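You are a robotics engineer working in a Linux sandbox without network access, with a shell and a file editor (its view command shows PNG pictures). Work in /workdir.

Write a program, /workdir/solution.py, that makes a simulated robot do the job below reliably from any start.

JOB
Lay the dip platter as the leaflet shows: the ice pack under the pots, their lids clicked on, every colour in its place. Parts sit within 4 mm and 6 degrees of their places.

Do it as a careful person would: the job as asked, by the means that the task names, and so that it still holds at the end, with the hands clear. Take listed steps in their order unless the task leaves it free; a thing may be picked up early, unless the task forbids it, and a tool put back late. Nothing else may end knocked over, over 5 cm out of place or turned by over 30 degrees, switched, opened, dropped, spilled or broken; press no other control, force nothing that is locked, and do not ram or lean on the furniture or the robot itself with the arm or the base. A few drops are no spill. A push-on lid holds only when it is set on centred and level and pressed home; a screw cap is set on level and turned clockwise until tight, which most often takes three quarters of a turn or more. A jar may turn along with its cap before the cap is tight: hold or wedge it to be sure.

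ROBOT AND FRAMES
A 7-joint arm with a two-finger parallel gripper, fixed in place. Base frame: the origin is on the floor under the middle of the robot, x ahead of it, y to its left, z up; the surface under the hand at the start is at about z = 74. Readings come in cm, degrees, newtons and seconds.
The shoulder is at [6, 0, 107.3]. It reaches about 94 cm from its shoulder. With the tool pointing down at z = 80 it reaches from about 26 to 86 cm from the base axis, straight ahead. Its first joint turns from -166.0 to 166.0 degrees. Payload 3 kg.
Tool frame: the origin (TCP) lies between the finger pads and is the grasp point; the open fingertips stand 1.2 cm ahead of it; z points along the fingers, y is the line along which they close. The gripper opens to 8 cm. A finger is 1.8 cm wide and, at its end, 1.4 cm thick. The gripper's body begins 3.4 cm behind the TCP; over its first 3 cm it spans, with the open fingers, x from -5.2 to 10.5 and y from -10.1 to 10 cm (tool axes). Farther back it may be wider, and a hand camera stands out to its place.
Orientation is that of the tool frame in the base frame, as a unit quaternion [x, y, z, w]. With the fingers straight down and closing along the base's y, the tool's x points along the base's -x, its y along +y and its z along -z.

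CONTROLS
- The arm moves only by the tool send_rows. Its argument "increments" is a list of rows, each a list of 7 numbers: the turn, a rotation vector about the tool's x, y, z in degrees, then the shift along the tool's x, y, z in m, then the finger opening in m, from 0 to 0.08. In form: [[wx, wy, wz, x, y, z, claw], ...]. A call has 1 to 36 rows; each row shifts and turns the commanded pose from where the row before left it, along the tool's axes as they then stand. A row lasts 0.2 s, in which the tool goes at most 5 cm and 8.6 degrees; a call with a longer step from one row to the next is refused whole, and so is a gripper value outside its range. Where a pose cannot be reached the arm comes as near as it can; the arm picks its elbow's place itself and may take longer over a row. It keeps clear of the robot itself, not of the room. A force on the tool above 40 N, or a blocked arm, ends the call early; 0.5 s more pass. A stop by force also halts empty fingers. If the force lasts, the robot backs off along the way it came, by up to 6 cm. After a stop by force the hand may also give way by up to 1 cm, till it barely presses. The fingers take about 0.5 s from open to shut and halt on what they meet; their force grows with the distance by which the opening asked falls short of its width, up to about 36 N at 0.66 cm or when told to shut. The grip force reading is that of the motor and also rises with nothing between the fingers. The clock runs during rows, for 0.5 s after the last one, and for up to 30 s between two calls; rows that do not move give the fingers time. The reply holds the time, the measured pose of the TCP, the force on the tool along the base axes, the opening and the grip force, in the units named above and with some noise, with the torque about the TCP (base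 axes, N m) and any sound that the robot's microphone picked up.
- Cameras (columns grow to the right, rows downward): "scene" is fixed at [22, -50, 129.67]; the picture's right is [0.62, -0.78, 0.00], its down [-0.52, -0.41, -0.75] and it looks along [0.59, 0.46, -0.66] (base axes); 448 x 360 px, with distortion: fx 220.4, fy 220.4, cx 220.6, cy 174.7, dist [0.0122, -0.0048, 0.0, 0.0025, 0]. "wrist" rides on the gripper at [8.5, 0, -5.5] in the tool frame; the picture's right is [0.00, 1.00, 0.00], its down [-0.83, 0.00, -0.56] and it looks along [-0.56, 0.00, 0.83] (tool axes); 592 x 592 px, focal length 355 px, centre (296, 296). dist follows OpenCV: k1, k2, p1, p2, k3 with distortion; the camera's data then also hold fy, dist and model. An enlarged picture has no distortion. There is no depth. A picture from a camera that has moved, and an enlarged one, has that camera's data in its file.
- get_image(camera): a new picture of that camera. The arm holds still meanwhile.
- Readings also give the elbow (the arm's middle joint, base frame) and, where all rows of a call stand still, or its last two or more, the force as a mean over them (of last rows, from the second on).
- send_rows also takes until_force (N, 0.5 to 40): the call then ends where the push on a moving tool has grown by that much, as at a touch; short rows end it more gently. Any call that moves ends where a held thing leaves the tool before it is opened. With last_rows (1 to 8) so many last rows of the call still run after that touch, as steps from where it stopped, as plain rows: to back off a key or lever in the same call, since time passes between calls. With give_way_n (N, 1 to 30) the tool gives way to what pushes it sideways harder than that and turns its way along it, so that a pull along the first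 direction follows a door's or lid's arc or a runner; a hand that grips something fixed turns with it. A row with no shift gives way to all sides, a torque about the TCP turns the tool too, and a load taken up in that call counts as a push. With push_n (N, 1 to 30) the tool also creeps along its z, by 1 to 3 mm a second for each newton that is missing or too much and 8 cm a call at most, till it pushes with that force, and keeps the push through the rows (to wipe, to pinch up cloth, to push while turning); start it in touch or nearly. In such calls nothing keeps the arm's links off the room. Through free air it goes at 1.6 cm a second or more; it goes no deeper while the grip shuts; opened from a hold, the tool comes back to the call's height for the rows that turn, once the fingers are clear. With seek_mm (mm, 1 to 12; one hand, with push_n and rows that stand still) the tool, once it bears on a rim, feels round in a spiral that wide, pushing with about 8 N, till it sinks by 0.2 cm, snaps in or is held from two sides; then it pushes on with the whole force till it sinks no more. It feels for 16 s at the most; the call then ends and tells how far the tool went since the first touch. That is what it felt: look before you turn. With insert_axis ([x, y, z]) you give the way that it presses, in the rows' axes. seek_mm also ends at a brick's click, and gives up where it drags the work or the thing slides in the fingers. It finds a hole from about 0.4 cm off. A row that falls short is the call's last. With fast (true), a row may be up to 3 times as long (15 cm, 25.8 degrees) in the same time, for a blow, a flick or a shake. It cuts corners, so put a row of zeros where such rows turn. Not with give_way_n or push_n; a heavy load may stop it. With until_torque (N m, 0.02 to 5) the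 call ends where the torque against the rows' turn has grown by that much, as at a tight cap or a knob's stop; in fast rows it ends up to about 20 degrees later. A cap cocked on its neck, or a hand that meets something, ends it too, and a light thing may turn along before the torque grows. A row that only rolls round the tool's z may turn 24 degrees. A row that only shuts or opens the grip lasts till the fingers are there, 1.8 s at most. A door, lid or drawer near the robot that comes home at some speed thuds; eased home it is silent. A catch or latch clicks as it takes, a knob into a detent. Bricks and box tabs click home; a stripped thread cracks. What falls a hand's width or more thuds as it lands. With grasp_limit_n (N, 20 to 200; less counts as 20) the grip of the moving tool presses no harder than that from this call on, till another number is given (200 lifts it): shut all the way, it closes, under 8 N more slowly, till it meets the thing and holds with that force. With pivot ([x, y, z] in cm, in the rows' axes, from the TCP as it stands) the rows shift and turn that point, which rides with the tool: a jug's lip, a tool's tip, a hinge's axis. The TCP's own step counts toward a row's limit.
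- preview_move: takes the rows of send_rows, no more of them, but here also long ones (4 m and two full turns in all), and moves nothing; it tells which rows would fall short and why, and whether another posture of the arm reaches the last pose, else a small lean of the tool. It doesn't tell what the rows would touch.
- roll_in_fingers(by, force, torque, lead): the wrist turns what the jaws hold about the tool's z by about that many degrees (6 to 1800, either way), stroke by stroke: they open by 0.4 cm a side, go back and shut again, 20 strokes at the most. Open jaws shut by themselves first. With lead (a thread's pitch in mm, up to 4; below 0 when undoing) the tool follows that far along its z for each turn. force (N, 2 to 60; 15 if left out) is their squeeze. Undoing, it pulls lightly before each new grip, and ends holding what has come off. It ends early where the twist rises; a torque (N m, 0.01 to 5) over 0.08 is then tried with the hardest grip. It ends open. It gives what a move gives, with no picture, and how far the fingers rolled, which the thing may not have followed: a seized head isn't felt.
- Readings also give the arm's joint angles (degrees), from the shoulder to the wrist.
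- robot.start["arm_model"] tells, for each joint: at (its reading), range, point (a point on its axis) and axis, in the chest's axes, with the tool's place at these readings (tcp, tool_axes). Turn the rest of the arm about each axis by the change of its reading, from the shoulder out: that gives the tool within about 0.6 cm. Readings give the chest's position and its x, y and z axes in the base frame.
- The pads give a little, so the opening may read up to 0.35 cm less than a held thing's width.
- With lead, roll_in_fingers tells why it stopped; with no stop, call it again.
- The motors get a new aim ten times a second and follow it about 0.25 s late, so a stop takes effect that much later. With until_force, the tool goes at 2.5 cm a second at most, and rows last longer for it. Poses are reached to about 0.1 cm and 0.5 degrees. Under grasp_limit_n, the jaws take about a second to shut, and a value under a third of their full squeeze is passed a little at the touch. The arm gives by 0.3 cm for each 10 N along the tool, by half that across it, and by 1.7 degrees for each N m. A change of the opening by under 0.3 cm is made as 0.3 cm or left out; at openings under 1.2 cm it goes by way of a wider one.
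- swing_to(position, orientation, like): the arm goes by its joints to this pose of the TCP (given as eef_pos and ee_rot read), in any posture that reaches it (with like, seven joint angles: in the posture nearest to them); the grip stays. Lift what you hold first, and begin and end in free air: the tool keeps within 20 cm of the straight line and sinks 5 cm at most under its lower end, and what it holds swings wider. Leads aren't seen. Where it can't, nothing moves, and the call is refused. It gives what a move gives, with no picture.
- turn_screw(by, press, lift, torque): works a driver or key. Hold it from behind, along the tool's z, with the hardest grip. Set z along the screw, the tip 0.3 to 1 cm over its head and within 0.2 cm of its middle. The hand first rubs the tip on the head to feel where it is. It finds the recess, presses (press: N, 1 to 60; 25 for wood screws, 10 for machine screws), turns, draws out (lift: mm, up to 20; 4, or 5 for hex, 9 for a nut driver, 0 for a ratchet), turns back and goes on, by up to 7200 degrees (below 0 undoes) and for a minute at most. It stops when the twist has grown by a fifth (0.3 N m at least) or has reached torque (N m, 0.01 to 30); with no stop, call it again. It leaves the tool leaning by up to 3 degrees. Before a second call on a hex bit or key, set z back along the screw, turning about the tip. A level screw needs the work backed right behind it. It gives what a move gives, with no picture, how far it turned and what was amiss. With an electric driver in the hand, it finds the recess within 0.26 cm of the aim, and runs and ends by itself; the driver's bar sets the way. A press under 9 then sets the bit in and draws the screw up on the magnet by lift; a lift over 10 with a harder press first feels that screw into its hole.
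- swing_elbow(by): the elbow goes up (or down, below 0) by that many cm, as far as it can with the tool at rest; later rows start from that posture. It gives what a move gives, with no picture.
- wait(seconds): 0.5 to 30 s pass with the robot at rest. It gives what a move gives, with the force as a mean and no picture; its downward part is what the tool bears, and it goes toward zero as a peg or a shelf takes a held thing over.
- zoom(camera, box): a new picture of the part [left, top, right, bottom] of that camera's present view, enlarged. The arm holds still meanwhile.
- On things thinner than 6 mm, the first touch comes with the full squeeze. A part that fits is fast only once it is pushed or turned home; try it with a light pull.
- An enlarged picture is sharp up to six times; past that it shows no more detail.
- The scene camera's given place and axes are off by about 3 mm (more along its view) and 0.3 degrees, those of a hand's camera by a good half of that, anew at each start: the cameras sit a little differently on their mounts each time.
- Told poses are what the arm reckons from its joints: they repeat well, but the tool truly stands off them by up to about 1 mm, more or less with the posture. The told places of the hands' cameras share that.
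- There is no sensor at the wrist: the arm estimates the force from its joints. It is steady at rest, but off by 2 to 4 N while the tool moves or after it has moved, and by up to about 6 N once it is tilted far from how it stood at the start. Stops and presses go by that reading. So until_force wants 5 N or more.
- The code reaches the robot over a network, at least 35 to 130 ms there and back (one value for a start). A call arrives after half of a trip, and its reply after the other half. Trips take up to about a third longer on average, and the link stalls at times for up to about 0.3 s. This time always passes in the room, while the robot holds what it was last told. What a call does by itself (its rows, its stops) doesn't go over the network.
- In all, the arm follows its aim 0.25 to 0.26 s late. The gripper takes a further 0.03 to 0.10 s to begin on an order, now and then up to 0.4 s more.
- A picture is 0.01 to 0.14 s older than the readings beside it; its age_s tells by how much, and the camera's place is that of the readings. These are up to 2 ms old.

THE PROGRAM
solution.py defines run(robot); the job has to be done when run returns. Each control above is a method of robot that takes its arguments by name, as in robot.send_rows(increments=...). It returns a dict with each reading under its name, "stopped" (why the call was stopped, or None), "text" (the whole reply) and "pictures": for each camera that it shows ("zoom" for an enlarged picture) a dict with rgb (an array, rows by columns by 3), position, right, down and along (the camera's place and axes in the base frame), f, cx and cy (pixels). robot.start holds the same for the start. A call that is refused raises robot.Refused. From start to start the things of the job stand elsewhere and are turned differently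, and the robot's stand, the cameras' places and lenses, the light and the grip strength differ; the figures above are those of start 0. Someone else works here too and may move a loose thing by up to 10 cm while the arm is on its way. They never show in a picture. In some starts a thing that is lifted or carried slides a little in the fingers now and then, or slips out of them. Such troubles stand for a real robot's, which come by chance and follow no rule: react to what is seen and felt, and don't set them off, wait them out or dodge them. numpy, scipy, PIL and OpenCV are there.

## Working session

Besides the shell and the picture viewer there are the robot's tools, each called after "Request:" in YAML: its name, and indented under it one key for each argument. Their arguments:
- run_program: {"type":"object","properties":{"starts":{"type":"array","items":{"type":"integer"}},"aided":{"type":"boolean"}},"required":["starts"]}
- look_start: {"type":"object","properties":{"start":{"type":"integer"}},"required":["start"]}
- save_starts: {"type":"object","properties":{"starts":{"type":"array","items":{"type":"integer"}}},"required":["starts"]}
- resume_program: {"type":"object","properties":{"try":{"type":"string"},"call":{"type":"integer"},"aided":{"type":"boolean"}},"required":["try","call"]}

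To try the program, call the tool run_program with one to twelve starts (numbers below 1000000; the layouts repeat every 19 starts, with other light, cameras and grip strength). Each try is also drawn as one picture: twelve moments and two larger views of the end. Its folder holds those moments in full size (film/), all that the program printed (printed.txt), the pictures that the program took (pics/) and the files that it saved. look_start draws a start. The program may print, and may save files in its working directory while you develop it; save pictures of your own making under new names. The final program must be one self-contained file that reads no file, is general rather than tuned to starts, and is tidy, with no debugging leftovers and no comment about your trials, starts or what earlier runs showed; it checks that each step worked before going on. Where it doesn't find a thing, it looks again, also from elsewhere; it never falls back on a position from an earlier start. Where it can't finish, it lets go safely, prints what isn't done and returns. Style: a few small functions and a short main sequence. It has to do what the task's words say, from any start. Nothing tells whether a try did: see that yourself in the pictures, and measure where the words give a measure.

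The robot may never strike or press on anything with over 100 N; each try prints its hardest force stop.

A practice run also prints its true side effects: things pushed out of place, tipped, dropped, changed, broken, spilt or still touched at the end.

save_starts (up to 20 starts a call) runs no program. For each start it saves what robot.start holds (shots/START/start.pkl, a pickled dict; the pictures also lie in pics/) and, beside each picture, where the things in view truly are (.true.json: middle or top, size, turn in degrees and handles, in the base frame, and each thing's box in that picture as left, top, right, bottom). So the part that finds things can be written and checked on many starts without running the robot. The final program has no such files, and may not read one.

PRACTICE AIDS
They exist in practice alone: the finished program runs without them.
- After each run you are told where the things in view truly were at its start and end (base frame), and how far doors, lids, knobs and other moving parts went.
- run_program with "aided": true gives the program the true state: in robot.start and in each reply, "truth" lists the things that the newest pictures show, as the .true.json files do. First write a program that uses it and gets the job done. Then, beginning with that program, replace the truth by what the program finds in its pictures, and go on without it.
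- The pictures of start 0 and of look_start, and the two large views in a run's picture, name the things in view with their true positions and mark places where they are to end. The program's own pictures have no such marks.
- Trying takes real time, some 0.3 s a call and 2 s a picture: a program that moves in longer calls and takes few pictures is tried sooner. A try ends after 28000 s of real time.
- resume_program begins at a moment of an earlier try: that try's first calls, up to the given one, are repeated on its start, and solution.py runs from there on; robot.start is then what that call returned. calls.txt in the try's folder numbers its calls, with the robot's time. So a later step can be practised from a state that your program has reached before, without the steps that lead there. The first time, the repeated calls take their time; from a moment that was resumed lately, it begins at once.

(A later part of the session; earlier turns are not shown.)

```bash
cd /workdir && ls && wc -l src/*.py hooks.py && cat src/00_head.py src/10_geometry.py src/20_models.py src/25_things.py
```

```text
build.sh
c_finger.py
c_holder.py
c_plat.py
c_right.py
calib1.py
collect.py
dev.py
e1.py
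ed.py
ex1.py
ex2.py
ex3.py
ex4.py
ex5.py
exlib.py
hooks.py
lib0.py
logs.py
mk_resume.py
mont.py
off.py
pics
runs
shots
solution.py
src
src_v1
src_v2
start0
sub.py
t_acc.py
t_base.py
t_bun.py
t_close.py
t_col.py
t_edge.py
t_far.py
t_fing.py
t_leaf.py
t_parts.py
t_plan.py
t_reach.py
t_ring.py
t_surv.py
t_x.py
t_y.py
view
   11 src/00_head.py
  150 src/10_geometry.py
  126 src/20_models.py
   76 src/25_things.py
  199 src/30_vision.py
  149 src/40_world.py
  142 src/50_arm.py
   96 src/60_survey.py
  117 src/70_plan.py
  339 src/80_job.py
   71 hooks.py
 1476 total
"""Lays the dip platter in the order and the colours that its leaflet shows."""
from contextlib import suppress
from copy import copy
from dataclasses import dataclass, field
from functools import cached_property, lru_cache
from itertools import permutations, product

import cv2
import numpy as np
from numpy.linalg import inv, norm
from scipy.spatial.transform import Rotation


# ---------------------------------------------------------------- poses (4 x 4, cm, degrees)

EX, EY, EZ = np.eye(3)
DOWN = np.diag([-1.0, 1.0, -1.0])


def pose(place=(0, 0, 0), axes=np.eye(3)):
    return np.block([[axes, np.reshape(place, (3, 1))], [np.zeros(3), 1.0]])


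def turn(vector):
    return Rotation.from_rotvec(np.radians(vector)).as_matrix()


def flat(x=0.0, y=0.0, z=0.0, yaw=0.0):
    return pose((x, y, z), turn(yaw * EZ))


def carry(m, points):
    return np.asarray(points, float) @ m[:3, :3].T + m[:3, 3]


def shifted(m, by):
    return pose(m[:3, 3] + by, m[:3, :3])


def nudged(m, step):
    """The pose shifted by step[:3] and turned about its origin by the rotation vector step[3:]."""
    return pose(m[:3, 3] + step[:3], turn(step[3:]) @ m[:3, :3])


def between(a, b):
    """The step that nudges pose a to pose b."""
    return np.append(b[:3, 3] - a[:3, 3], np.degrees(Rotation.from_matrix(b[:3, :3] @ a[:3, :3].T).as_rotvec()))


def gap(a, b):
    """How far two poses are apart, in cm and in degrees."""
    return norm(between(a, b).reshape(2, 3), axis=1)


def yaw_of(m):
    return np.degrees(np.arctan2(m[1, 0] - m[0, 1], m[0, 0] + m[1, 1]))


def unit(v):
    return v / np.maximum(norm(v, axis=-1, keepdims=True), 1e-9)


def dot(a, b):
    return np.einsum("...i,...i", a, b)


def circle(count, start=0.0):
    angles = np.radians(start + np.arange(count) * 360 / count)
    return np.column_stack([np.cos(angles), np.sin(angles), 0 * angles])


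def grid(a, b, counts):
    return np.stack(np.meshgrid(*map(np.linspace, a, b, counts)), -1).reshape(-1, 3)


def shell(a, b, spacing):
    """Points all over the faces of a block."""
    counts = (np.abs(np.subtract(b, a)) / spacing + 2).astype(int)
    return np.vstack([grid(a, b, np.where(axis, 2, counts)) for axis in np.eye(3)])


# ---------------------------------------------------------------- wire models

class Shape:
    """A thing's edges and colours as they show in a picture, and the solids that it fills."""

    def __init__(self, grain=0.2, plain=False):
        self.grain, self.plain = grain, plain      # plain: of one colour right up to its outline
        self.edges = np.zeros((0, 14))        # point, way, two face normals, rounding, shows as a crease
        self.skin = np.zeros((0, 7))          # point, normal, colour
        self.surface = np.zeros((0, 3))
        self.boxes, self.drums = [], []

    def add_edges(self, points, ways, face_a, face_b, rounding=0.0, crease=True):
        columns = np.broadcast_arrays(points, ways, face_a, face_b)
        self.edges = np.vstack([self.edges, np.hstack([*columns, np.tile([rounding, crease], (len(points), 1))])])
        return self

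    def line(self, a, b, face_a=EZ, face_b=EZ, rounding=0.0, spacing=0.5, crease=True):
        way = np.subtract(b, a)
        count = max(2, int(norm(way) / spacing + 0.4))
        points = a + np.outer((np.arange(count) + 1) / (count + 1), way)
        return self.add_edges(points - rounding * (face_a + face_b), unit(way), face_a, face_b, rounding, crease)

    def ring(self, centre, radius, up=1, out=1):
        radial = circle(max(16, int(14 * radius)))
        return self.add_edges(centre + radius * radial, np.cross(EZ, radial), up * EZ, out * radial)

    def box(self, a, b, edges="", rounding=0.0, spacing=0.5):
        """A block between two corners; edges names those that show: t(op), u(pright), b(ottom)."""
        low, high = np.minimum(a, b), np.maximum(a, b)
        self.boxes.append((low + 0.3 * rounding, high - 0.3 * rounding))
        self.surface = np.vstack([self.surface, shell(low, high, self.grain)])
        for (way, u, v), s, t in product([(EX, EY, EZ), (EY, EX, EZ), (EZ, EX, EY)], (-1, 1), (-1, 1)):
            if ("u" if way[2] else "t" if t > 0 else "b") in edges:
                start = np.where(s * u + t * v > 0, high, low)
                self.line(start, start + way * (high - low), s * u, t * v, rounding, spacing)
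        return self

    def drum(self, x, y, low, high, radius, shows=True):
        self.drums.append((x, y, low, high, radius))
        out, arc, z = shell((0, 0, low), (radius, 2 * np.pi * radius, high), self.grain).T
        self.surface = np.vstack([self.surface, np.c_[x + out * np.cos(arc / radius), y + out * np.sin(arc / radius), z]])
        for u, v in product((-EX, EX), (-EY, EY)) if shows else ():
            corner = (x, y, 0) + radius * (u + v)
            self.line(corner + low * EZ, corner + high * EZ, u, v, radius, 0.35, crease=False)
        return self

    def paint(self, colour, points, normals=(0, 0, 0)):
        columns = np.broadcast_arrays(points, normals)
        self.skin = np.vstack([self.skin, np.hstack([*columns, np.full((len(points), 1), list(COLOURS).index(colour))])])
        return self

    def outline(self, eye, chosen=slice(None)):
        """Points on the edges as seen from eye (or from many), the edges' ways, which of them show,
        and for those that bound the thing, the way out of it."""
        points, ways, face_a, face_b, rounding, crease = np.hsplit(self.edges[chosen], [3, 6, 9, 12, 13])
        sight = eye[..., None, :] - points
        see_a, see_b = dot(sight, face_a) > 0, dot(sight, face_b) > 0
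        across = np.cross(ways, sight)
        near = np.minimum(rounding / norm(across, axis=-1, keepdims=True), 1)
        across = unit(across)
        tangent = across * np.sign(dot(across, face_a + face_b))[..., None] * np.sqrt(1 - near ** 2)
        bulge = np.where((see_a & see_b)[..., None], unit(face_a + face_b), tangent + near * np.cross(across, ways))
        rim = see_a ^ see_b
        return points + rounding * bulge, ways, rim | (see_a & (crease[:, 0] > 0)), tangent * rim[..., None]

    def hides(self, eye, points, margin):
        """Which points lie behind the solids, grown by margin."""
        sight = eye - points + 1e-9
        hidden = np.zeros(len(points), bool)
        for low, high in self.boxes:
            a, b = (low - margin - points) / sight, (high + margin - points) / sight
            hidden |= np.maximum(np.minimum(a, b).max(1), 0) < np.minimum(np.maximum(a, b).min(1), 1)
        for x, y, low, high, radius in self.drums:
            a, b = (low - margin - points[:, 2]) / sight[:, 2], (high + margin - points[:, 2]) / sight[:, 2]
            first, last = np.maximum(np.minimum(a, b), 0), np.minimum(np.maximum(a, b), 1)
            off, way = points[:, :2] - (x, y), sight[:, :2]
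            nearest = np.clip(-dot(off, way) / dot(way, way), first, last)
            hidden |= (first < last) & (norm(off + nearest[:, None] * way, axis=1) < radius + margin)
        return hidden


# ---------------------------------------------------------------- what the things look like

COLOURS = {  # hue, how far off it may be, least and most saturation, least brightness
    "slate": (205, 180, 0.0, 0.22, 60), "wood": (34, 9, 0.28, 0.8, 50), "white": (0, 180, 0.0, 0.16, 165),
    "clear": (0, 180, 0.0, 0.25, 165), "sky": (202, 12, 0.33, 1.0, 150), "blue": (226, 17, 0.22, 1.0, 30),
    "green": (138, 22, 0.22, 1.0, 30), "red": (1, 11, 0.4, 1.0, 50), "cream": (48, 22, 0.07, 0.32, 170),
    "herb": (73, 14, 0.17, 0.45, 120), "salmon": (22, 8, 0.38, 0.68, 150), "orange": (22, 7, 0.66, 1.0, 90),
    "lime": (96, 34, 0.22, 0.8, 40), "ivory": (42, 38, 0.03, 0.27, 95), "yellow": (50, 8, 0.4, 1.0, 130),
}
BOARD_GREY = np.array([136, 141, 145])
SLOTS = 5.28 * (np.arange(4) - 1.5)
SOCKETS, RACKS = [(0.5, -42), (8, -42)], list(product((-11.6, -7.6), (24, 37)))      # stands on the boards
DRAWING, DRAWING_SCALE = np.array([4.7, -10.15, 0]), 0.35       # the view from above on the leaflet


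@lru_cache(None)
def fingers_shape(opening):
    """The fingers, in the tool's frame."""
    shape = Shape(0.3)
    steps = [(0, 1.47, 1.2, 0.1), (0, 1.62, 0.1, -0.5), (0.7, 2.05, -0.5, -1.3), (0.9, 2.4, -1.3, -1.9), (0.9, 2.75, -1.9, -3.4)]
    for side, (inner, outer, a, b) in product((-1, 1), steps):
        shape.box((-0.92, side * (opening / 2 + inner), a), (0.92, side * (opening / 2 + outer), b))
    return shape


@lru_cache(None)
def palm_shape():
    """The gripper's body, the camera and the wrist, in the tool's frame."""
    shape = Shape(0.8).box((-2.3, -10.1, -3.4), (2.3, 10.1, -10)).drum(0, 0, -22, -9, 5.5, False)
    return shape.box((0, -2, -4.7), (10.9, 2, -9)).box((-5.2, -3.2, -5), (0, 3.2, -9))


def finger_edges(opening):
    shape = Shape()
    pad_top, pad_far, pad_inner, pad_tip = (0.88, 0.92, -0.53), (-0.9, 0.82, -0.515), (-0.96, 0.02, -0.45), (0.75, 0.97, 1.09)
    tip, heel, bend = (0.755, 1.447, 1.07), (0.70, 1.635, -0.435), (0.95, 2.54, -2.17)
    lines = [(pad_top, pad_far), (pad_far, pad_inner), (pad_top, pad_tip), (tip, heel), (heel, bend),
             (pad_far, (-0.85, 1.53, -1.9)), (tip, (0.75, 0.2, 1.09))]
    for side, ends in product((-1, 1), lines):
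        a, b = (np.add(ends, (0, opening / 2, 0)) * (1, side, 1))
        shape.line(a, b, EX, EX, spacing=0.15)
    return shape


def boards_shape():
    shape = Shape()
    for side in (-1, 1):
        a, b = np.array([(-13.9, 16.63 * side, 0), (11.8, 44.33 * side, 0.8)])
        shape.box(a, b).box(a, b - 0.08 * EZ, "t", spacing=1.2).paint("slate", grid(a + (1, side, 0.8), b - (1, side, 0), (4, 3, 1)))
    for x, y in SOCKETS:
        shape.drum(x, y, 0.8, 3.0, 1.1, False)
    return shape.paint("wood", grid((-16.5, -42, 0), (-16.5, 42, 0), (1, 10, 1))).paint("wood", grid((-8, -12, 0), (8, 12, 0), (3, 2, 1)))


def leaflet_shape():
    """The sheet: x runs up it, z stands out of it."""
    shape = Shape().box((0, -21.3, -0.2), (30.1, 21.3, 0), "t", spacing=1.2)
    corners = DRAWING + DRAWING_SCALE * np.array([(-10, -14, 0), (-10, 14, 0), (10, 14, 0), (10, -14, 0)])
    for a, b in zip(corners, np.roll(corners, 1, 0)):
        shape.line(a, b)
    return shape.paint("white", grid((0.5, -20, 0), (29, 20, 0), (2, 8, 1))).paint("white", grid((3, -2, 0), (7, 2, 0), (2, 2, 1)))


def platter_shape():
    shape = Shape().box((-10, -14, 0), (10, 14, 0.75)).paint("wood", grid((-9.6, -13.6, 2), (9.6, 13.6, 2), (2, 6, 1)))
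    for x, high in (-10, 2.4), (0, 4.8), (9.2, 4.8):
        shape.box((x, -14, 0), (x + 0.8, 14, high), "t", 0.1)
    for side in (-1, 1):
        shape.box((-9.2, 13.2 * side, 0), (0, 14 * side, 2.4), "t", 0.1).box((0.8, 13.2 * side, 0), (9.2, 14 * side, 4.8), "t", 0.1)
        shape.box((0.8, 11.3 * side, 0), (9.2, 13.2 * side, 3.95)).line((0.8, 11.3 * side, 4), (9.2, 11.3 * side, 4), EZ, -side * EY, 0.1)
        for x in 0.8, 8.1:
            shape.box((x, 7 * side, 0), (x + 1.1, 11.3 * side, 1.6), "t", 0.05)
        for x, y in product((-9.2, -0.6), SLOTS):
            shape.box((x, y + 0.38 * side, 0.8), (x + 0.6, y + 0.62 * side, 2.4), "t", spacing=0.25)
    return shape


def ice_shape():
    return Shape(plain=True).box((-2.77, -10.97, 0), (2.77, 10.97, 1.77), "tub", 0.3).paint("sky", grid((-2, -10, 0.9), (2, 10, 0.9), (2, 8, 1)))


def holder_shape():
    shape = Shape().box((-4.05, -13.05, 0), (4.05, 13.05, 0.45), "t").paint("white", grid((-3.3, -12, 0.4), (3.3, 12, 0.4), (2, 8, 1)))
    for y in -8.8, 0, 8.8:
        shape.ring((0, y, 0.45), 2.53, out=-1)
    for y in -4.4, 4.4:
        shape.drum(0, y, 0.45, 2.8, 0.9).ring((0, y, 2.8), 0.9)
    return shape


def pot_shape(colour, dip):
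    shape = Shape().drum(0, 0, 0, 5.15, 2.38).ring(5.12 * EZ, 2.38).ring(5.12 * EZ, 2.13, out=-1).ring(0.08 * EZ, 2.36, up=-1)
    return shape.paint(colour, 2.3 * circle(12) + 3.8 * EZ, circle(12)).paint(dip, 0.9 * circle(5) + 4.6 * EZ, EZ)


def lid_shape():
    shape = Shape().drum(0, 0, 0, 1.35, 2.74).ring(1.3 * EZ, 2.74).ring(0.93 * EZ, 2.74).ring(0.1 * EZ, 2.73, up=-1)
    return shape.paint("clear", 2 * circle(10) + EZ)


def spoon_shape():
    shape = Shape().drum(0, 0, 0, 7.6, 0.44).paint("wood", grid((0, 0, 3), (0, 0, 10.5), (1, 1, 10)))
    rim = circle(20)[:, [2, 0, 1]] * (1, 1.2, 1.8) + (-0.3, 0, 9.4)
    for a, b in zip(rim, np.roll(rim, 1, 0)):
        shape.line(a, b, -EX, unit(np.cross(b - a, -EX)))
    return shape.box((-0.2, -0.8, 8.1), (0.35, 0.8, 10.7))


def divider_shape():
    shape = Shape().box((-0.2, -4.45, 0), (0.2, 4.45, 2.8), "tub", 0.04)
    for end, (z, face) in product((-EY, EY), [(0, -EZ), (2.8, EZ)]):
        shape.line(4.45 * end + (-0.12, 0, z), 4.45 * end + (0.12, 0, z), end, face, 0.04, 0.04)
    return shape.paint("white", grid((0, -4.2, 1.8), (0, 4.2, 2.7), (1, 6, 2)))


def bundle_shape(colour):
    shape = Shape(plain=True).box((-3.5, -1.7, 1.25), (3.5, 1.7, 2.2), rounding=0.2).box((-3.5, -1.15, 0.3), (3.5, 1.15, 3.15))
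    middle, radial = 1.72 * EZ, circle(20)[:, [2, 0, 1]]
    for u, v in product((-EY, EY), (-EZ, EZ)):
        corner = middle + 1.72 * (u + v)
        shape.line(corner - 3.5 * EX, corner + 3.5 * EX, u, v, 1.72, 0.35, crease=False)
    for x, face in (-3.5, -EX), (3.5, EX), (-0.06, radial), (0, radial), (0.06, radial):       # the ends and the band
        shape.add_edges(middle + 1.72 * radial + x * EX, np.cross(EX, radial), radial, face)
    return shape.paint(colour, grid((-2.9, -0.9, 1.72), (2.9, 0.9, 1.72), (6, 2, 1)))


# ---------------------------------------------------------------- how the things lie and are held

HALF_TURNS, ALL_TURNS = [flat(), flat(yaw=180)], [flat(yaw=yaw) for yaw in range(0, 360, 15)]


@dataclass(eq=False)
class Kind:
    grips: tuple = ()           # a point between the pads, the line they close along, its width, its drawback
    twins: tuple = (flat(),)    # the turns that leave it as it was
    rests: tuple = (flat(),)    # how it can lie on level ground
    stands: tuple = (flat(),)   # how it may be put down there
    seats: tuple = ()           # where the boards have a stand for it
    wobble: float = 8.0         # how far it may lean where it is found, in degrees
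    short: float = 0.45         # how far short of its place it may be let go
    drop: float = 0.0           # how far it has to slide in by itself, where the fingers can't follow
    squeeze: float = 32.0       # how hard it is gripped, in newtons
    rolls: bool = False         # about its x
    clicks: bool = False


@dataclass(eq=False)
class Thing:
    name: str
    shape: Shape
    pose: np.ndarray = None
    kind: Kind = Kind(wobble=0)
    base: object = None       # what it belongs in or on,
    place: np.ndarray = None  # and where
    laid: bool = False        # whether it is home there
    pressed: bool = False     # whether it was pressed since it was last put down
    fitting: list = field(default_factory=list)     # the parts that belong in or on it
    detours: int = 0          # how often it was put down elsewhere
    misses: list = field(default_factory=list)      # the grasps that failed

    @property
    def goal(self):
        return self.base.pose @ self.place

    @property
    def riders(self):
        return [part for part in self.fitting if part.laid]

    def move_to(self, at):
        for rider in self.riders:
            rider.move_to(at @ inv(self.pose) @ rider.pose)
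        self.pose = at


def make_parts():
    """The parts by their sort; their places are given by the leaflet."""
    ice = Kind([((0, 0, z), EX, 5.55, z) for z in (0.8, 1.0)], HALF_TURNS, drop=4.0)
    holder = Kind([((0, 4.4, z), way, 1.8, z) for z in (1.4, 1.9) for way in circle(12)[:6]], HALF_TURNS)
    pot = Kind([((0, 0, z), EX, 4.8, z) for z in (3.8, 4.4)], ALL_TURNS, [flat(), pose(2.4 * EZ, turn(90 * EY))],
               [flat(), *(pose(0.62 * EZ, turn(lean * EX)) for lean in (-15, 15))], short=0.8)
    lid = Kind([((0, 0, z), EX, 5.5, 4 * z) for z in (0.75, 1.0, 1.25)], ALL_TURNS, short=0.6, clicks=True)
    lying = [pose((-np.sign(lean) * 5.6, 0, 0.45), turn(lean * EY)) for lean in (90, -90, 76, -76)]
    spoon = Kind([((0, 0, 8.9), EX, 0.7, 0), ((0, 0, 9.4), EY, 2.4, 3)], rests=[flat(), *lying[:2]], stands=lying, short=1.2,
                 seats=[flat(x, y, 0.8) for x, y in SOCKETS])
    flips, on_end = HALF_TURNS + [pose(2.8 * EZ, turn(180 * axis)) for axis in (EX, EY)], pose(4.45 * EZ, turn(90 * EX))
    divider = Kind([((0, 0, 1.9), EX, 0.4, 0), ((0, 0, 2.3), EX, 0.4, 1), ((0, 1.5, 1.9), EX, 0.4, 3), ((0, 0, 1.4), EZ, 2.8, 5)], flips,
                   [flat(), pose(0.2 * EZ, turn(90 * EY)), on_end], [flat(), on_end], [flat(x, y, 0.8) for x, y in RACKS])
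    bundle = Kind([*(((0, 0, z), EY, 3.35, 4 * z) for z in (1.8, 2.1)), ((0, 0, 1.8), EX, 7.0, 32)], HALF_TURNS,
                  wobble=4, drop=2.3, squeeze=20, rolls=True)
    vegetables = {"carrot": "orange", "cucumber": "lime", "pepper": "red", "radish": "ivory", "corn": "yellow"}
    dips = {"green": "herb", "blue": "cream", "red": "salmon"}
    return {
        "ice": [Thing("ice pack", ice_shape(), kind=ice)],
        "holder": [Thing("pot holder", holder_shape(), kind=holder)],
        "pots": [Thing(f"{colour} pot", pot_shape(colour, dip), kind=pot) for colour, dip in dips.items()],
        "lids": [Thing("lid", lid_shape(), kind=lid) for _ in range(3)],
        "spoons": [Thing("spoon", spoon_shape(), kind=spoon) for _ in range(2)],
        "dividers": [Thing("divider", divider_shape(), kind=divider) for _ in range(4)],
        "bundles": [Thing(f"{name} bundle", bundle_shape(colour), kind=bundle) for name, colour in vegetables.items()],
    }
```

```bash
cd /workdir && cat src/30_vision.py src/40_world.py
```

```text
# ---------------------------------------------------------------- pictures

RANDOM = np.random.default_rng(0)
MODEL_ERROR = 0.06      # how true the models' edges are, in cm


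def camera_of(picture):
    return pose(picture["position"], np.column_stack([picture[key] for key in ("right", "down", "along")]))


class View:
    """A picture of the hand's camera, with the camera's pose and the hand that shows in it."""

    def __init__(self, picture, camera, tool, opening, gain=1):
        self.rgb = cv2.GaussianBlur(picture["rgb"] * np.float32(gain), (0, 0), 0.8)
        self.focal, self.centre = picture["f"], np.array([picture["cx"], picture["cy"]]) - 0.5
        self.camera, self.hand = camera, Thing("hand", fingers_shape(round(opening, 1)), tool)

    def project(self, points):
        local = carry(inv(self.camera), points)
        return self.centre + self.focal * local[..., :2] / np.maximum(local[..., 2:], 0.01)

    def read(self, image, pixels):
        """The image's values at these pixels; zero outside it."""
        u, v = np.moveaxis(np.clip(pixels + 0.5, 0, np.array(image.shape[1::-1]) - 1).astype(int), -1, 0)
        return image[v, u]

    def hidden(self, points, things, margin=0.12):
        hidden = np.zeros(len(points), bool)
        for thing in things:
            back = inv(thing.pose)
            hidden |= thing.shape.hides(carry(back, self.camera[:3, 3]), carry(back, points), margin)
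        return hidden

    def without(self, things):
        """The same view with these things blanked out."""
        free = self.free.astype(np.uint8)
        for thing in things:
            points = carry(thing.pose, thing.shape.surface[::7])
            points = points[carry(inv(self.camera), points)[:, 2] > 2]
            if len(points):
                cv2.fillConvexPoly(free, cv2.convexHull(self.project(points).astype(np.int32)), 0)
        view = copy(self)
        view.free, view.grain, view.colours = free > 0, self.grain, self.colours
        return view

    @cached_property
    def free(self):
        """Where the picture shows something other than the fingers."""
        size = self.rgb.shape[1::-1]
        pixels = grid((0, 0, 1), (size[0], size[1], 1), (148, 148, 1))
        far = carry(self.camera, 30 * (pixels - (*self.centre, 0)) / (self.focal, self.focal, 1))
        free = np.pad(~self.hidden(far, [self.hand]).reshape(148, 148)[1:-1, 1:-1], 1)
        return cv2.resize(free.astype(np.uint8), size, interpolation=cv2.INTER_NEAREST) > 0

    @cached_property
    def grain(self):
        """The way of the edges around each pixel, as a complex number of twice its angle."""
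        slope = (cv2.Sobel(self.rgb, -1, 0, 1) - 1j * cv2.Sobel(self.rgb, -1, 1, 0)) / 8
        square = (slope ** 2).sum(2)
        real, imaginary, power = (cv2.GaussianBlur(part, (0, 0), 2.0) for part in (square.real, square.imag, (abs(slope) ** 2).sum(2)))
        return (real + 1j * imaginary) / (power + 15)

    @cached_property
    def colours(self):
        """For each pixel and each of COLOURS, whether the pixel has it."""
        hue, saturation, value = np.split(cv2.cvtColor(self.rgb, cv2.COLOR_RGB2HSV), 3, axis=2)
        middle, wide, least, most, dark = np.array(list(COLOURS.values()), np.float32).T
        return (abs((hue - middle + 180) % 360 - 180) <= wide) & (least <= saturation) & (saturation <= most) & (value >= dark)


def colour_share(shape, poses, views):
    """For each pose, the share of the shape's skin that shows in its own colour."""
    points, normals, colour = np.hsplit(shape.skin, [3, 6])
    good, seen = 0, 0.2 * len(points)
    for view in views:
        eyes = np.einsum("ni,nij->nj", view.camera[:3, 3] - poses[:, :3, 3], poses[:, :3, :3])
        pixels = view.project(points @ poses[:, :3, :3].transpose(0, 2, 1) + poses[:, None, :3, 3])
        shows = view.read(view.free, pixels) & (eyes @ normals.T >= dot(points, normals))
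        matches = view.read(view.colours, pixels)[:, np.arange(len(points)), colour[:, 0].astype(int)]
        good, seen = good + (shows & matches).sum(1), seen + shows.sum(1)
    return good / seen


def edge_share(shape, poses, views):
    """For each pose, how well the pictures' edges run along the shape's."""
    chosen = np.linspace(0, len(shape.edges) - 1, 110).astype(int)
    good, seen = 0, 15
    for view in views:
        eyes = np.einsum("ni,nij->nj", view.camera[:3, 3] - poses[:, :3, 3], poses[:, :3, :3])
        points, ways, shows, _ = shape.outline(eyes, chosen)
        pixels, ahead = (view.project(p @ poses[:, :3, :3].transpose(0, 2, 1) + poses[:, None, :3, 3]) for p in (points, points + 0.05 * ways))
        shows &= view.read(view.free, pixels)
        way = unit(ahead - pixels) @ (1, -1j)
        good, seen = good + (shows * (view.read(view.grain, pixels) * way ** 2).real).sum(1), seen + shows.sum(1)
    return good / seen


def scatter(poses, spread, count):
    """So many poses strewn around the given ones."""
    poses = np.array(poses)[np.arange(count) % len(poses)]
    steps = RANDOM.normal(size=(count, 6)) * spread
    poses[:, :3, 3] += steps[:, :3]
    poses[:, :3, :3] = turn(steps[:, 3:]) @ poses[:, :3, :3]
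    return poses


def likely_poses(shape, guesses, views, spread):
    """Climbs from the best of many guessed poses to the few that suit the pictures best."""
    def merit(poses):
        return colour_share(shape, poses, views) * (0.3 + edge_share(shape, poses, views))

    shares = np.concatenate([colour_share(shape, part, views) for part in np.array_split(guesses, len(guesses) // 5000 + 1)])
    poses = guesses[np.argsort(-shares)[:3000]]
    merits = merit(poses)
    for keep, scale in (200, 1.0), (120, 0.8), (80, 0.6), (60, 0.4), (50, 0.3), (40, 0.2):
        best = np.argsort(-merits)[:keep]
        tried = np.concatenate([poses[best], scatter(poses[best], scale * spread, 9 * keep)])
        merits = merit(tried).reshape(10, keep)
        poses, merits = tried[merits.argmax(0) * keep + np.arange(keep)], merits.max(0)
    distinct = []
    for at in poses[np.argsort(-merits)]:
        if all(norm(at[:3, 3] - other[:3, 3]) > 0.8 for other in distinct):
            distinct.append(at)
    return distinct[:5]


def edges_in_view(view, thing, others):
    """The thing's edge points that the view shows, their ways along and out, and their share of all that face it."""
    eye, axes = carry(inv(thing.pose), view.camera[:3, 3]), thing.pose[:3, :3]
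    points, ways, facing, outward = thing.shape.outline(eye)
    facing &= ~thing.shape.hides(eye, points, -0.05)
    points = carry(thing.pose, points)
    shows = facing & (abs(view.project(points) / view.rgb.shape[1::-1] - 0.5) < 0.49).all(1)
    shows[shows] = ~view.hidden(points[shows], others)
    return points[shows], ways[shows] @ axes.T, outward[shows] @ axes.T, shows.sum() / max(facing.sum(), 1)


def edge_marks(view, thing, others, frame, reach):
    """For the thing's edge points in view: how a step in frame moves them across the edge (pixels),
    and the offsets and strengths of the nearby edges in the picture."""
    points, ways, outward, _ = edges_in_view(view, thing, others)
    if not len(points):
        return np.zeros((0, 14))
    pixels = view.project(points)
    along = unit(view.project(points + 0.01 * ways) - pixels)
    across = along[:, ::-1] * (1, -1)
    side = np.sign(dot(view.project(points + 0.01 * outward) - pixels, across))[:, None]
    by_shift = np.column_stack([dot(view.project(points + 0.01 * axis) - pixels, across) / 0.01 for axis in frame[:3, :3].T])
    by_turn = np.radians(np.cross(carry(inv(frame), points), by_shift))
    span = min(reach * norm(by_shift, axis=1).mean(), 40) + 3
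    offsets = np.arange(-span, span, 0.34)
    strip = (pixels[:, None] + offsets[:, None] * across[:, None]).astype(np.float32)
    profile = sum(cv2.remap(view.rgb, strip + np.float32(k * along[:, None]), None, cv2.INTER_CUBIC, borderMode=cv2.BORDER_REPLICATE) for k in (-2, 0, 2)) / 3
    slope = norm(profile[:, 4:] - profile[:, :-4], axis=2)
    peaks = (slope[:, 1:-1] * (slope[:, 1:-1] >= slope[:, 2:]) * (slope[:, 1:-1] > slope[:, :-2])) ** 2
    peaks /= peaks + 60
    if thing.shape.plain:
        own = view.colours[..., int(thing.shape.skin[0, 6])]
        inside, outside = (view.read(own, strip[:, 3:-3] + k * (side * across)[:, None]) for k in (-2.5, 2.5))
        bounding = peaks * (inside & ~outside)
        peaks = np.where(bounding.max(1, keepdims=True) > 0.3, np.maximum(bounding, 0.15 * peaks), peaks)
    strongest = np.argsort(-peaks, axis=1)[:, :4]
    blur = np.maximum(MODEL_ERROR * norm(by_shift, axis=1, keepdims=True), 1)
    return np.hstack([np.hstack([by_shift, by_turn, offsets[3:-3][strongest]]) / blur, np.take_along_axis(peaks, strongest, 1)])


def best_step(marks, spread, so_far, starts, widest):
    """The step that lays most edge points on edges of the picture, and the share that then lie on one."""
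    moves, offsets, strengths = np.hsplit(marks, [6, 10])
    steps = RANDOM.normal(size=(starts, 6)) * spread * np.linspace(0, 1, starts)[:, None]
    for width in np.geomspace(widest, 1.0, 9):
        miss = offsets - (steps @ moves.T)[..., None]
        near = strengths * np.exp(-0.5 * (miss / width) ** 2)
        total = near.sum(2) + 0.1
        stiffness = (moves.T * (1 - 0.1 / total)[:, None]) @ moves + np.diag((2 * width / spread) ** 2)
        pull = ((near * miss).sum(2) / total) @ moves - (steps + so_far) * (2 * width / spread) ** 2
        steps += np.linalg.solve(stiffness, pull[..., None])[..., 0]
    best = np.argmax(np.log(total).sum(1) - 2 * (((steps + so_far) / spread) ** 2).sum(1))
    return steps[best], near[best].max(1).sum() / (len(marks) + 8)


def fit(thing, views, others, spread, frame=None):
    """The thing's pose near the present one that suits the pictures' edges best, and how well.
    spread is how far it may be off, in the axes of frame."""
    frame = pose(thing.pose[:3, 3]) if frame is None else frame
    spread, total = np.array(spread, float), np.zeros(6)
    moved = Thing(thing.name, thing.shape, thing.pose)
    reach = 2.5 * spread[:3].max() + 4 * np.radians(spread[3:].max())
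    for scale, starts, widest in (1, 120, 4.0), (0.25, 1, 2.0), (0.1, 1, 1.2):
        marks = np.vstack([edge_marks(view, moved, others + [view.hand] * (thing.name != "fingers"), frame, scale * reach) for view in views])
        if len(marks) < 8:
            return thing.pose, 0.0
        step, share = best_step(marks, spread, total, starts, widest)
        total += step
        moved.pose = frame @ nudged(pose(), total) @ inv(frame) @ thing.pose
    return moved.pose, share


# ---------------------------------------------------------------- what is known of the table

class Relief:
    """How high the things stand, as maps in which they are grown sideways by each of MARGINS."""
    MARGINS, CELL = (0, 0.1, 0.3, 0.6, 1.4), 0.1
    CORNER, SIZE = np.array([-50, -65]), np.array([900, 1300])

    def __init__(self, station, things):
        self.back, self.ground = inv(station), station[2, 3]
        points = carry(self.back, np.vstack([carry(thing.pose, thing.shape.surface) for thing in things]))
        heights = np.zeros(self.SIZE, np.float32)
        np.maximum.at(heights, self.cells(points), points[:, 2].astype(np.float32))
        heights = cv2.morphologyEx(heights, cv2.MORPH_CLOSE, np.ones((3, 3)))
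        brushes = [cv2.getStructuringElement(cv2.MORPH_ELLIPSE, (round(2 * margin / self.CELL) + 1,) * 2) for margin in self.MARGINS]
        self.maps = np.dstack([cv2.dilate(heights, brush) for brush in brushes])

    def cells(self, points):
        return tuple(np.moveaxis(np.clip((points[..., :2] - self.CORNER) / self.CELL + 0.5, 0, self.SIZE - 1).astype(int), -1, 0))

    def height(self, points):
        return self.maps[self.cells(carry(self.back, points))]

    def rise(self, poses, points):
        """How far each pose must rise for its points to clear everything, for each margin."""
        poses = (self.back @ poses).astype(np.float32)
        points = np.float32(points) @ poses[:, :3, :3].transpose(0, 2, 1) + poses[:, None, :3, 3]
        return (self.maps[self.cells(points)] - points[..., 2:]).max(1)


def strewn(station, low, high, count, rest=flat()):
    """Guessed poses all over a region of the table."""
    poses = np.tile(rest, (count, 1, 1))
    poses[:, :3, :3] = turn(np.outer(RANDOM.uniform(0, 360, count), EZ)) @ poses[:, :3, :3]
    poses[:, :2, 3] += RANDOM.uniform(low, high, (count, 2))
    return station @ poses


def judged(thing, at, views, others, spread):
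    """The fitted pose near at, and how surely the thing is there."""
    at, share = fit(Thing(thing.name, thing.shape, at), views, others, spread)
    return at, share * min(1, 0.5 + colour_share(thing.shape, at[None], views)[0])


def best_pose(thing, guesses, views, others):
    """The pose near any of the guesses that suits the pictures best, and how surely."""
    wobble = thing.kind.wobble
    found = [(None, 0)]
    for at in likely_poses(thing.shape, guesses, views, np.array([1, 1, 0.4, wobble, wobble, 6])):
        found.append(judged(thing, at, views, others, (0.6, 0.6, 0.3, 0.3 + wobble, 0.3 + wobble, 3)))
    return max(found, key=lambda pair: pair[1])


class Table:
    """The things on the table, where they were last seen."""
    SURE = 0.36

    def __init__(self):
        self.boards, self.platter = Thing("boards", boards_shape()), Thing("platter", platter_shape())
        self.leaflet, self.parts = Thing("leaflet", leaflet_shape()), make_parts()
        self.things = [self.boards, self.platter, self.leaflet, *sum(self.parts.values(), [])]

    def others(self, *without):
        return [thing for thing in self.things if thing.pose is not None and thing not in without]

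    def relief(self, *without):
        return Relief(self.boards.pose, self.others(*without))

    def floor_under(self, points):
        """The height of the table, the board or the platter's floor there."""
        table, raised = self.boards.pose[2, 3], False
        for thing in [thing for thing in (self.boards, self.platter) if thing.pose is not None]:
            inside = carry(inv(thing.pose), np.atleast_2d(points) * (1, 1, 0) + (table + 0.4) * EZ)
            raised |= thing.shape.hides(inside, inside, 0)
        return table + 0.8 * raised

    def guesses(self, thing):
        """Lots of guessed poses, in batches from the likeliest kind on."""
        station = self.boards.pose
        if thing is self.platter:
            yield scatter([station], (5, 5, 0, 0, 0, 12), 5000)
        elif thing is self.leaflet:
            yield scatter([station @ pose((15, 0, 0.1), turn(-60 * EY))], (4, 7, 0, 0, 0, 10), 5000)
        else:
            if homes := [station @ seat for seat in thing.kind.seats] + ([thing.goal] if thing.base else []):
                yield scatter(homes, (0.3, 0.3, 0, 1, 1, 5), 1500)
            for rest in thing.kind.rests:
                poses = strewn(station, (-39, -49), (22, 49), 100000, rest)
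                poses[:, 2, 3] += self.relief(thing).height(poses[:, :3, 3])[:, 1]
                yield poses

    def search(self, thing, views):
        """Looks for the thing all over these views."""
        others = self.others(thing, *thing.riders)
        blanked = [view.without([other for other in others if other not in (self.boards, self.platter)]) for view in views]
        found = []
        for guesses in self.guesses(thing):
            found.append(best_pose(thing, guesses, blanked, others))
            if found[-1][1] > 0.65:
                break
        return any(self.settle(thing, at, views) for at, sure in sorted(found, key=lambda pair: -pair[1]) if sure > self.SURE + 0.08)

    def confirm(self, thing, views, spread=0.35):
        """Whether the thing is about where it was; refines its pose."""
        tilt = 1 + thing.kind.wobble / 2
        at, sure = judged(thing, thing.pose, views, self.others(thing), (spread, spread, spread, tilt, tilt, 8 * spread))
        return sure > self.SURE and self.settle(thing, at, views)

    def at_rest(self, thing, at):
        """The nearest pose in which the thing lies level on the ground, and the least height at which it may be as it is."""
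        rest = max((rest @ twin for rest, twin in product(thing.kind.rests, thing.kind.twins)), key=lambda rest: at[2, :3] @ rest[2, :3])
        middle, points = pose(carry(at, thing.shape.surface.mean(0))), carry(at, thing.shape.surface[::5])
        floors = self.floor_under(points) if thing.kind.grips else np.full(len(points), self.boards.pose[2, 3])
        level = nudged(middle, np.r_[0, 0, 0, np.degrees(np.cross(at[:3, :3] @ rest[2, :3], EZ))]) @ inv(middle) @ at
        level[2, 3] = np.median(floors) + rest[2, 3]
        return level, at[2, 3] + (floors - points[:, 2]).max()

    def settle(self, thing, at, views):
        """Takes the thing to stand in its stand or lie level on what is under it, unless the pictures speak against that.
        False if it would hang in the air."""
        middle = pose(thing.shape.surface.mean(0))
        sight = (views[-1].camera - at @ middle)[:3, 3]
        level, lowest = self.at_rest(thing, at)
        options = [(shifted(at, sight / sight[2] * max(0, lowest - at[2, 3])), thing.kind.wobble / 3 + 0.1, 1.5, 0)]
        for height in [level[2, 3]] + ([thing.goal[2, 3]] if thing.base else []):
            start = shifted(level, (height - level[2, 3]) * EZ)
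            sink = ((start - at) @ middle)[2, 3]
            if gap(start, at)[1] < 14 and abs(sink) < 1.3:
                options.append((shifted(start, sight * (1, 1, 0) / sight[2] * sink), 0.01, 1.5, 0.12))
        for seat in thing.kind.seats:
            if gap(self.boards.pose @ seat @ middle, at @ middle)[0] < 2:
                options.append((self.boards.pose @ seat, 0.01, 0.3, 0.2))
        others = self.others(thing)
        fitted = [(*judged(thing, start, views, others, (0.2, 0.2, 0.01 + lean / 20, lean, lean, yaw)), bonus) for start, lean, yaw, bonus in options]
        at = max(fitted, key=lambda option: option[1] + option[2])[0]
        if self.relief(thing).rise(at[None], thing.shape.surface[::5])[0, 2] < -0.8:
            return False
        thing.move_to(min((at @ twin for twin in thing.kind.twins), key=lambda at: gap(at, thing.goal)[1]) if thing.base else at)
        return True

    def refresh(self, views):
        """Brings the poses of the things that these views should show up to date; gives those that are gone."""
        gone = []
        for thing in self.others(self.boards):
            if max(edges_in_view(view, thing, [view.hand, *self.others(thing)])[-1] for view in views) > 0.4:
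                if not (self.confirm(thing, views) or self.search(thing, views)):
                    gone.append(thing)
        return gone
```

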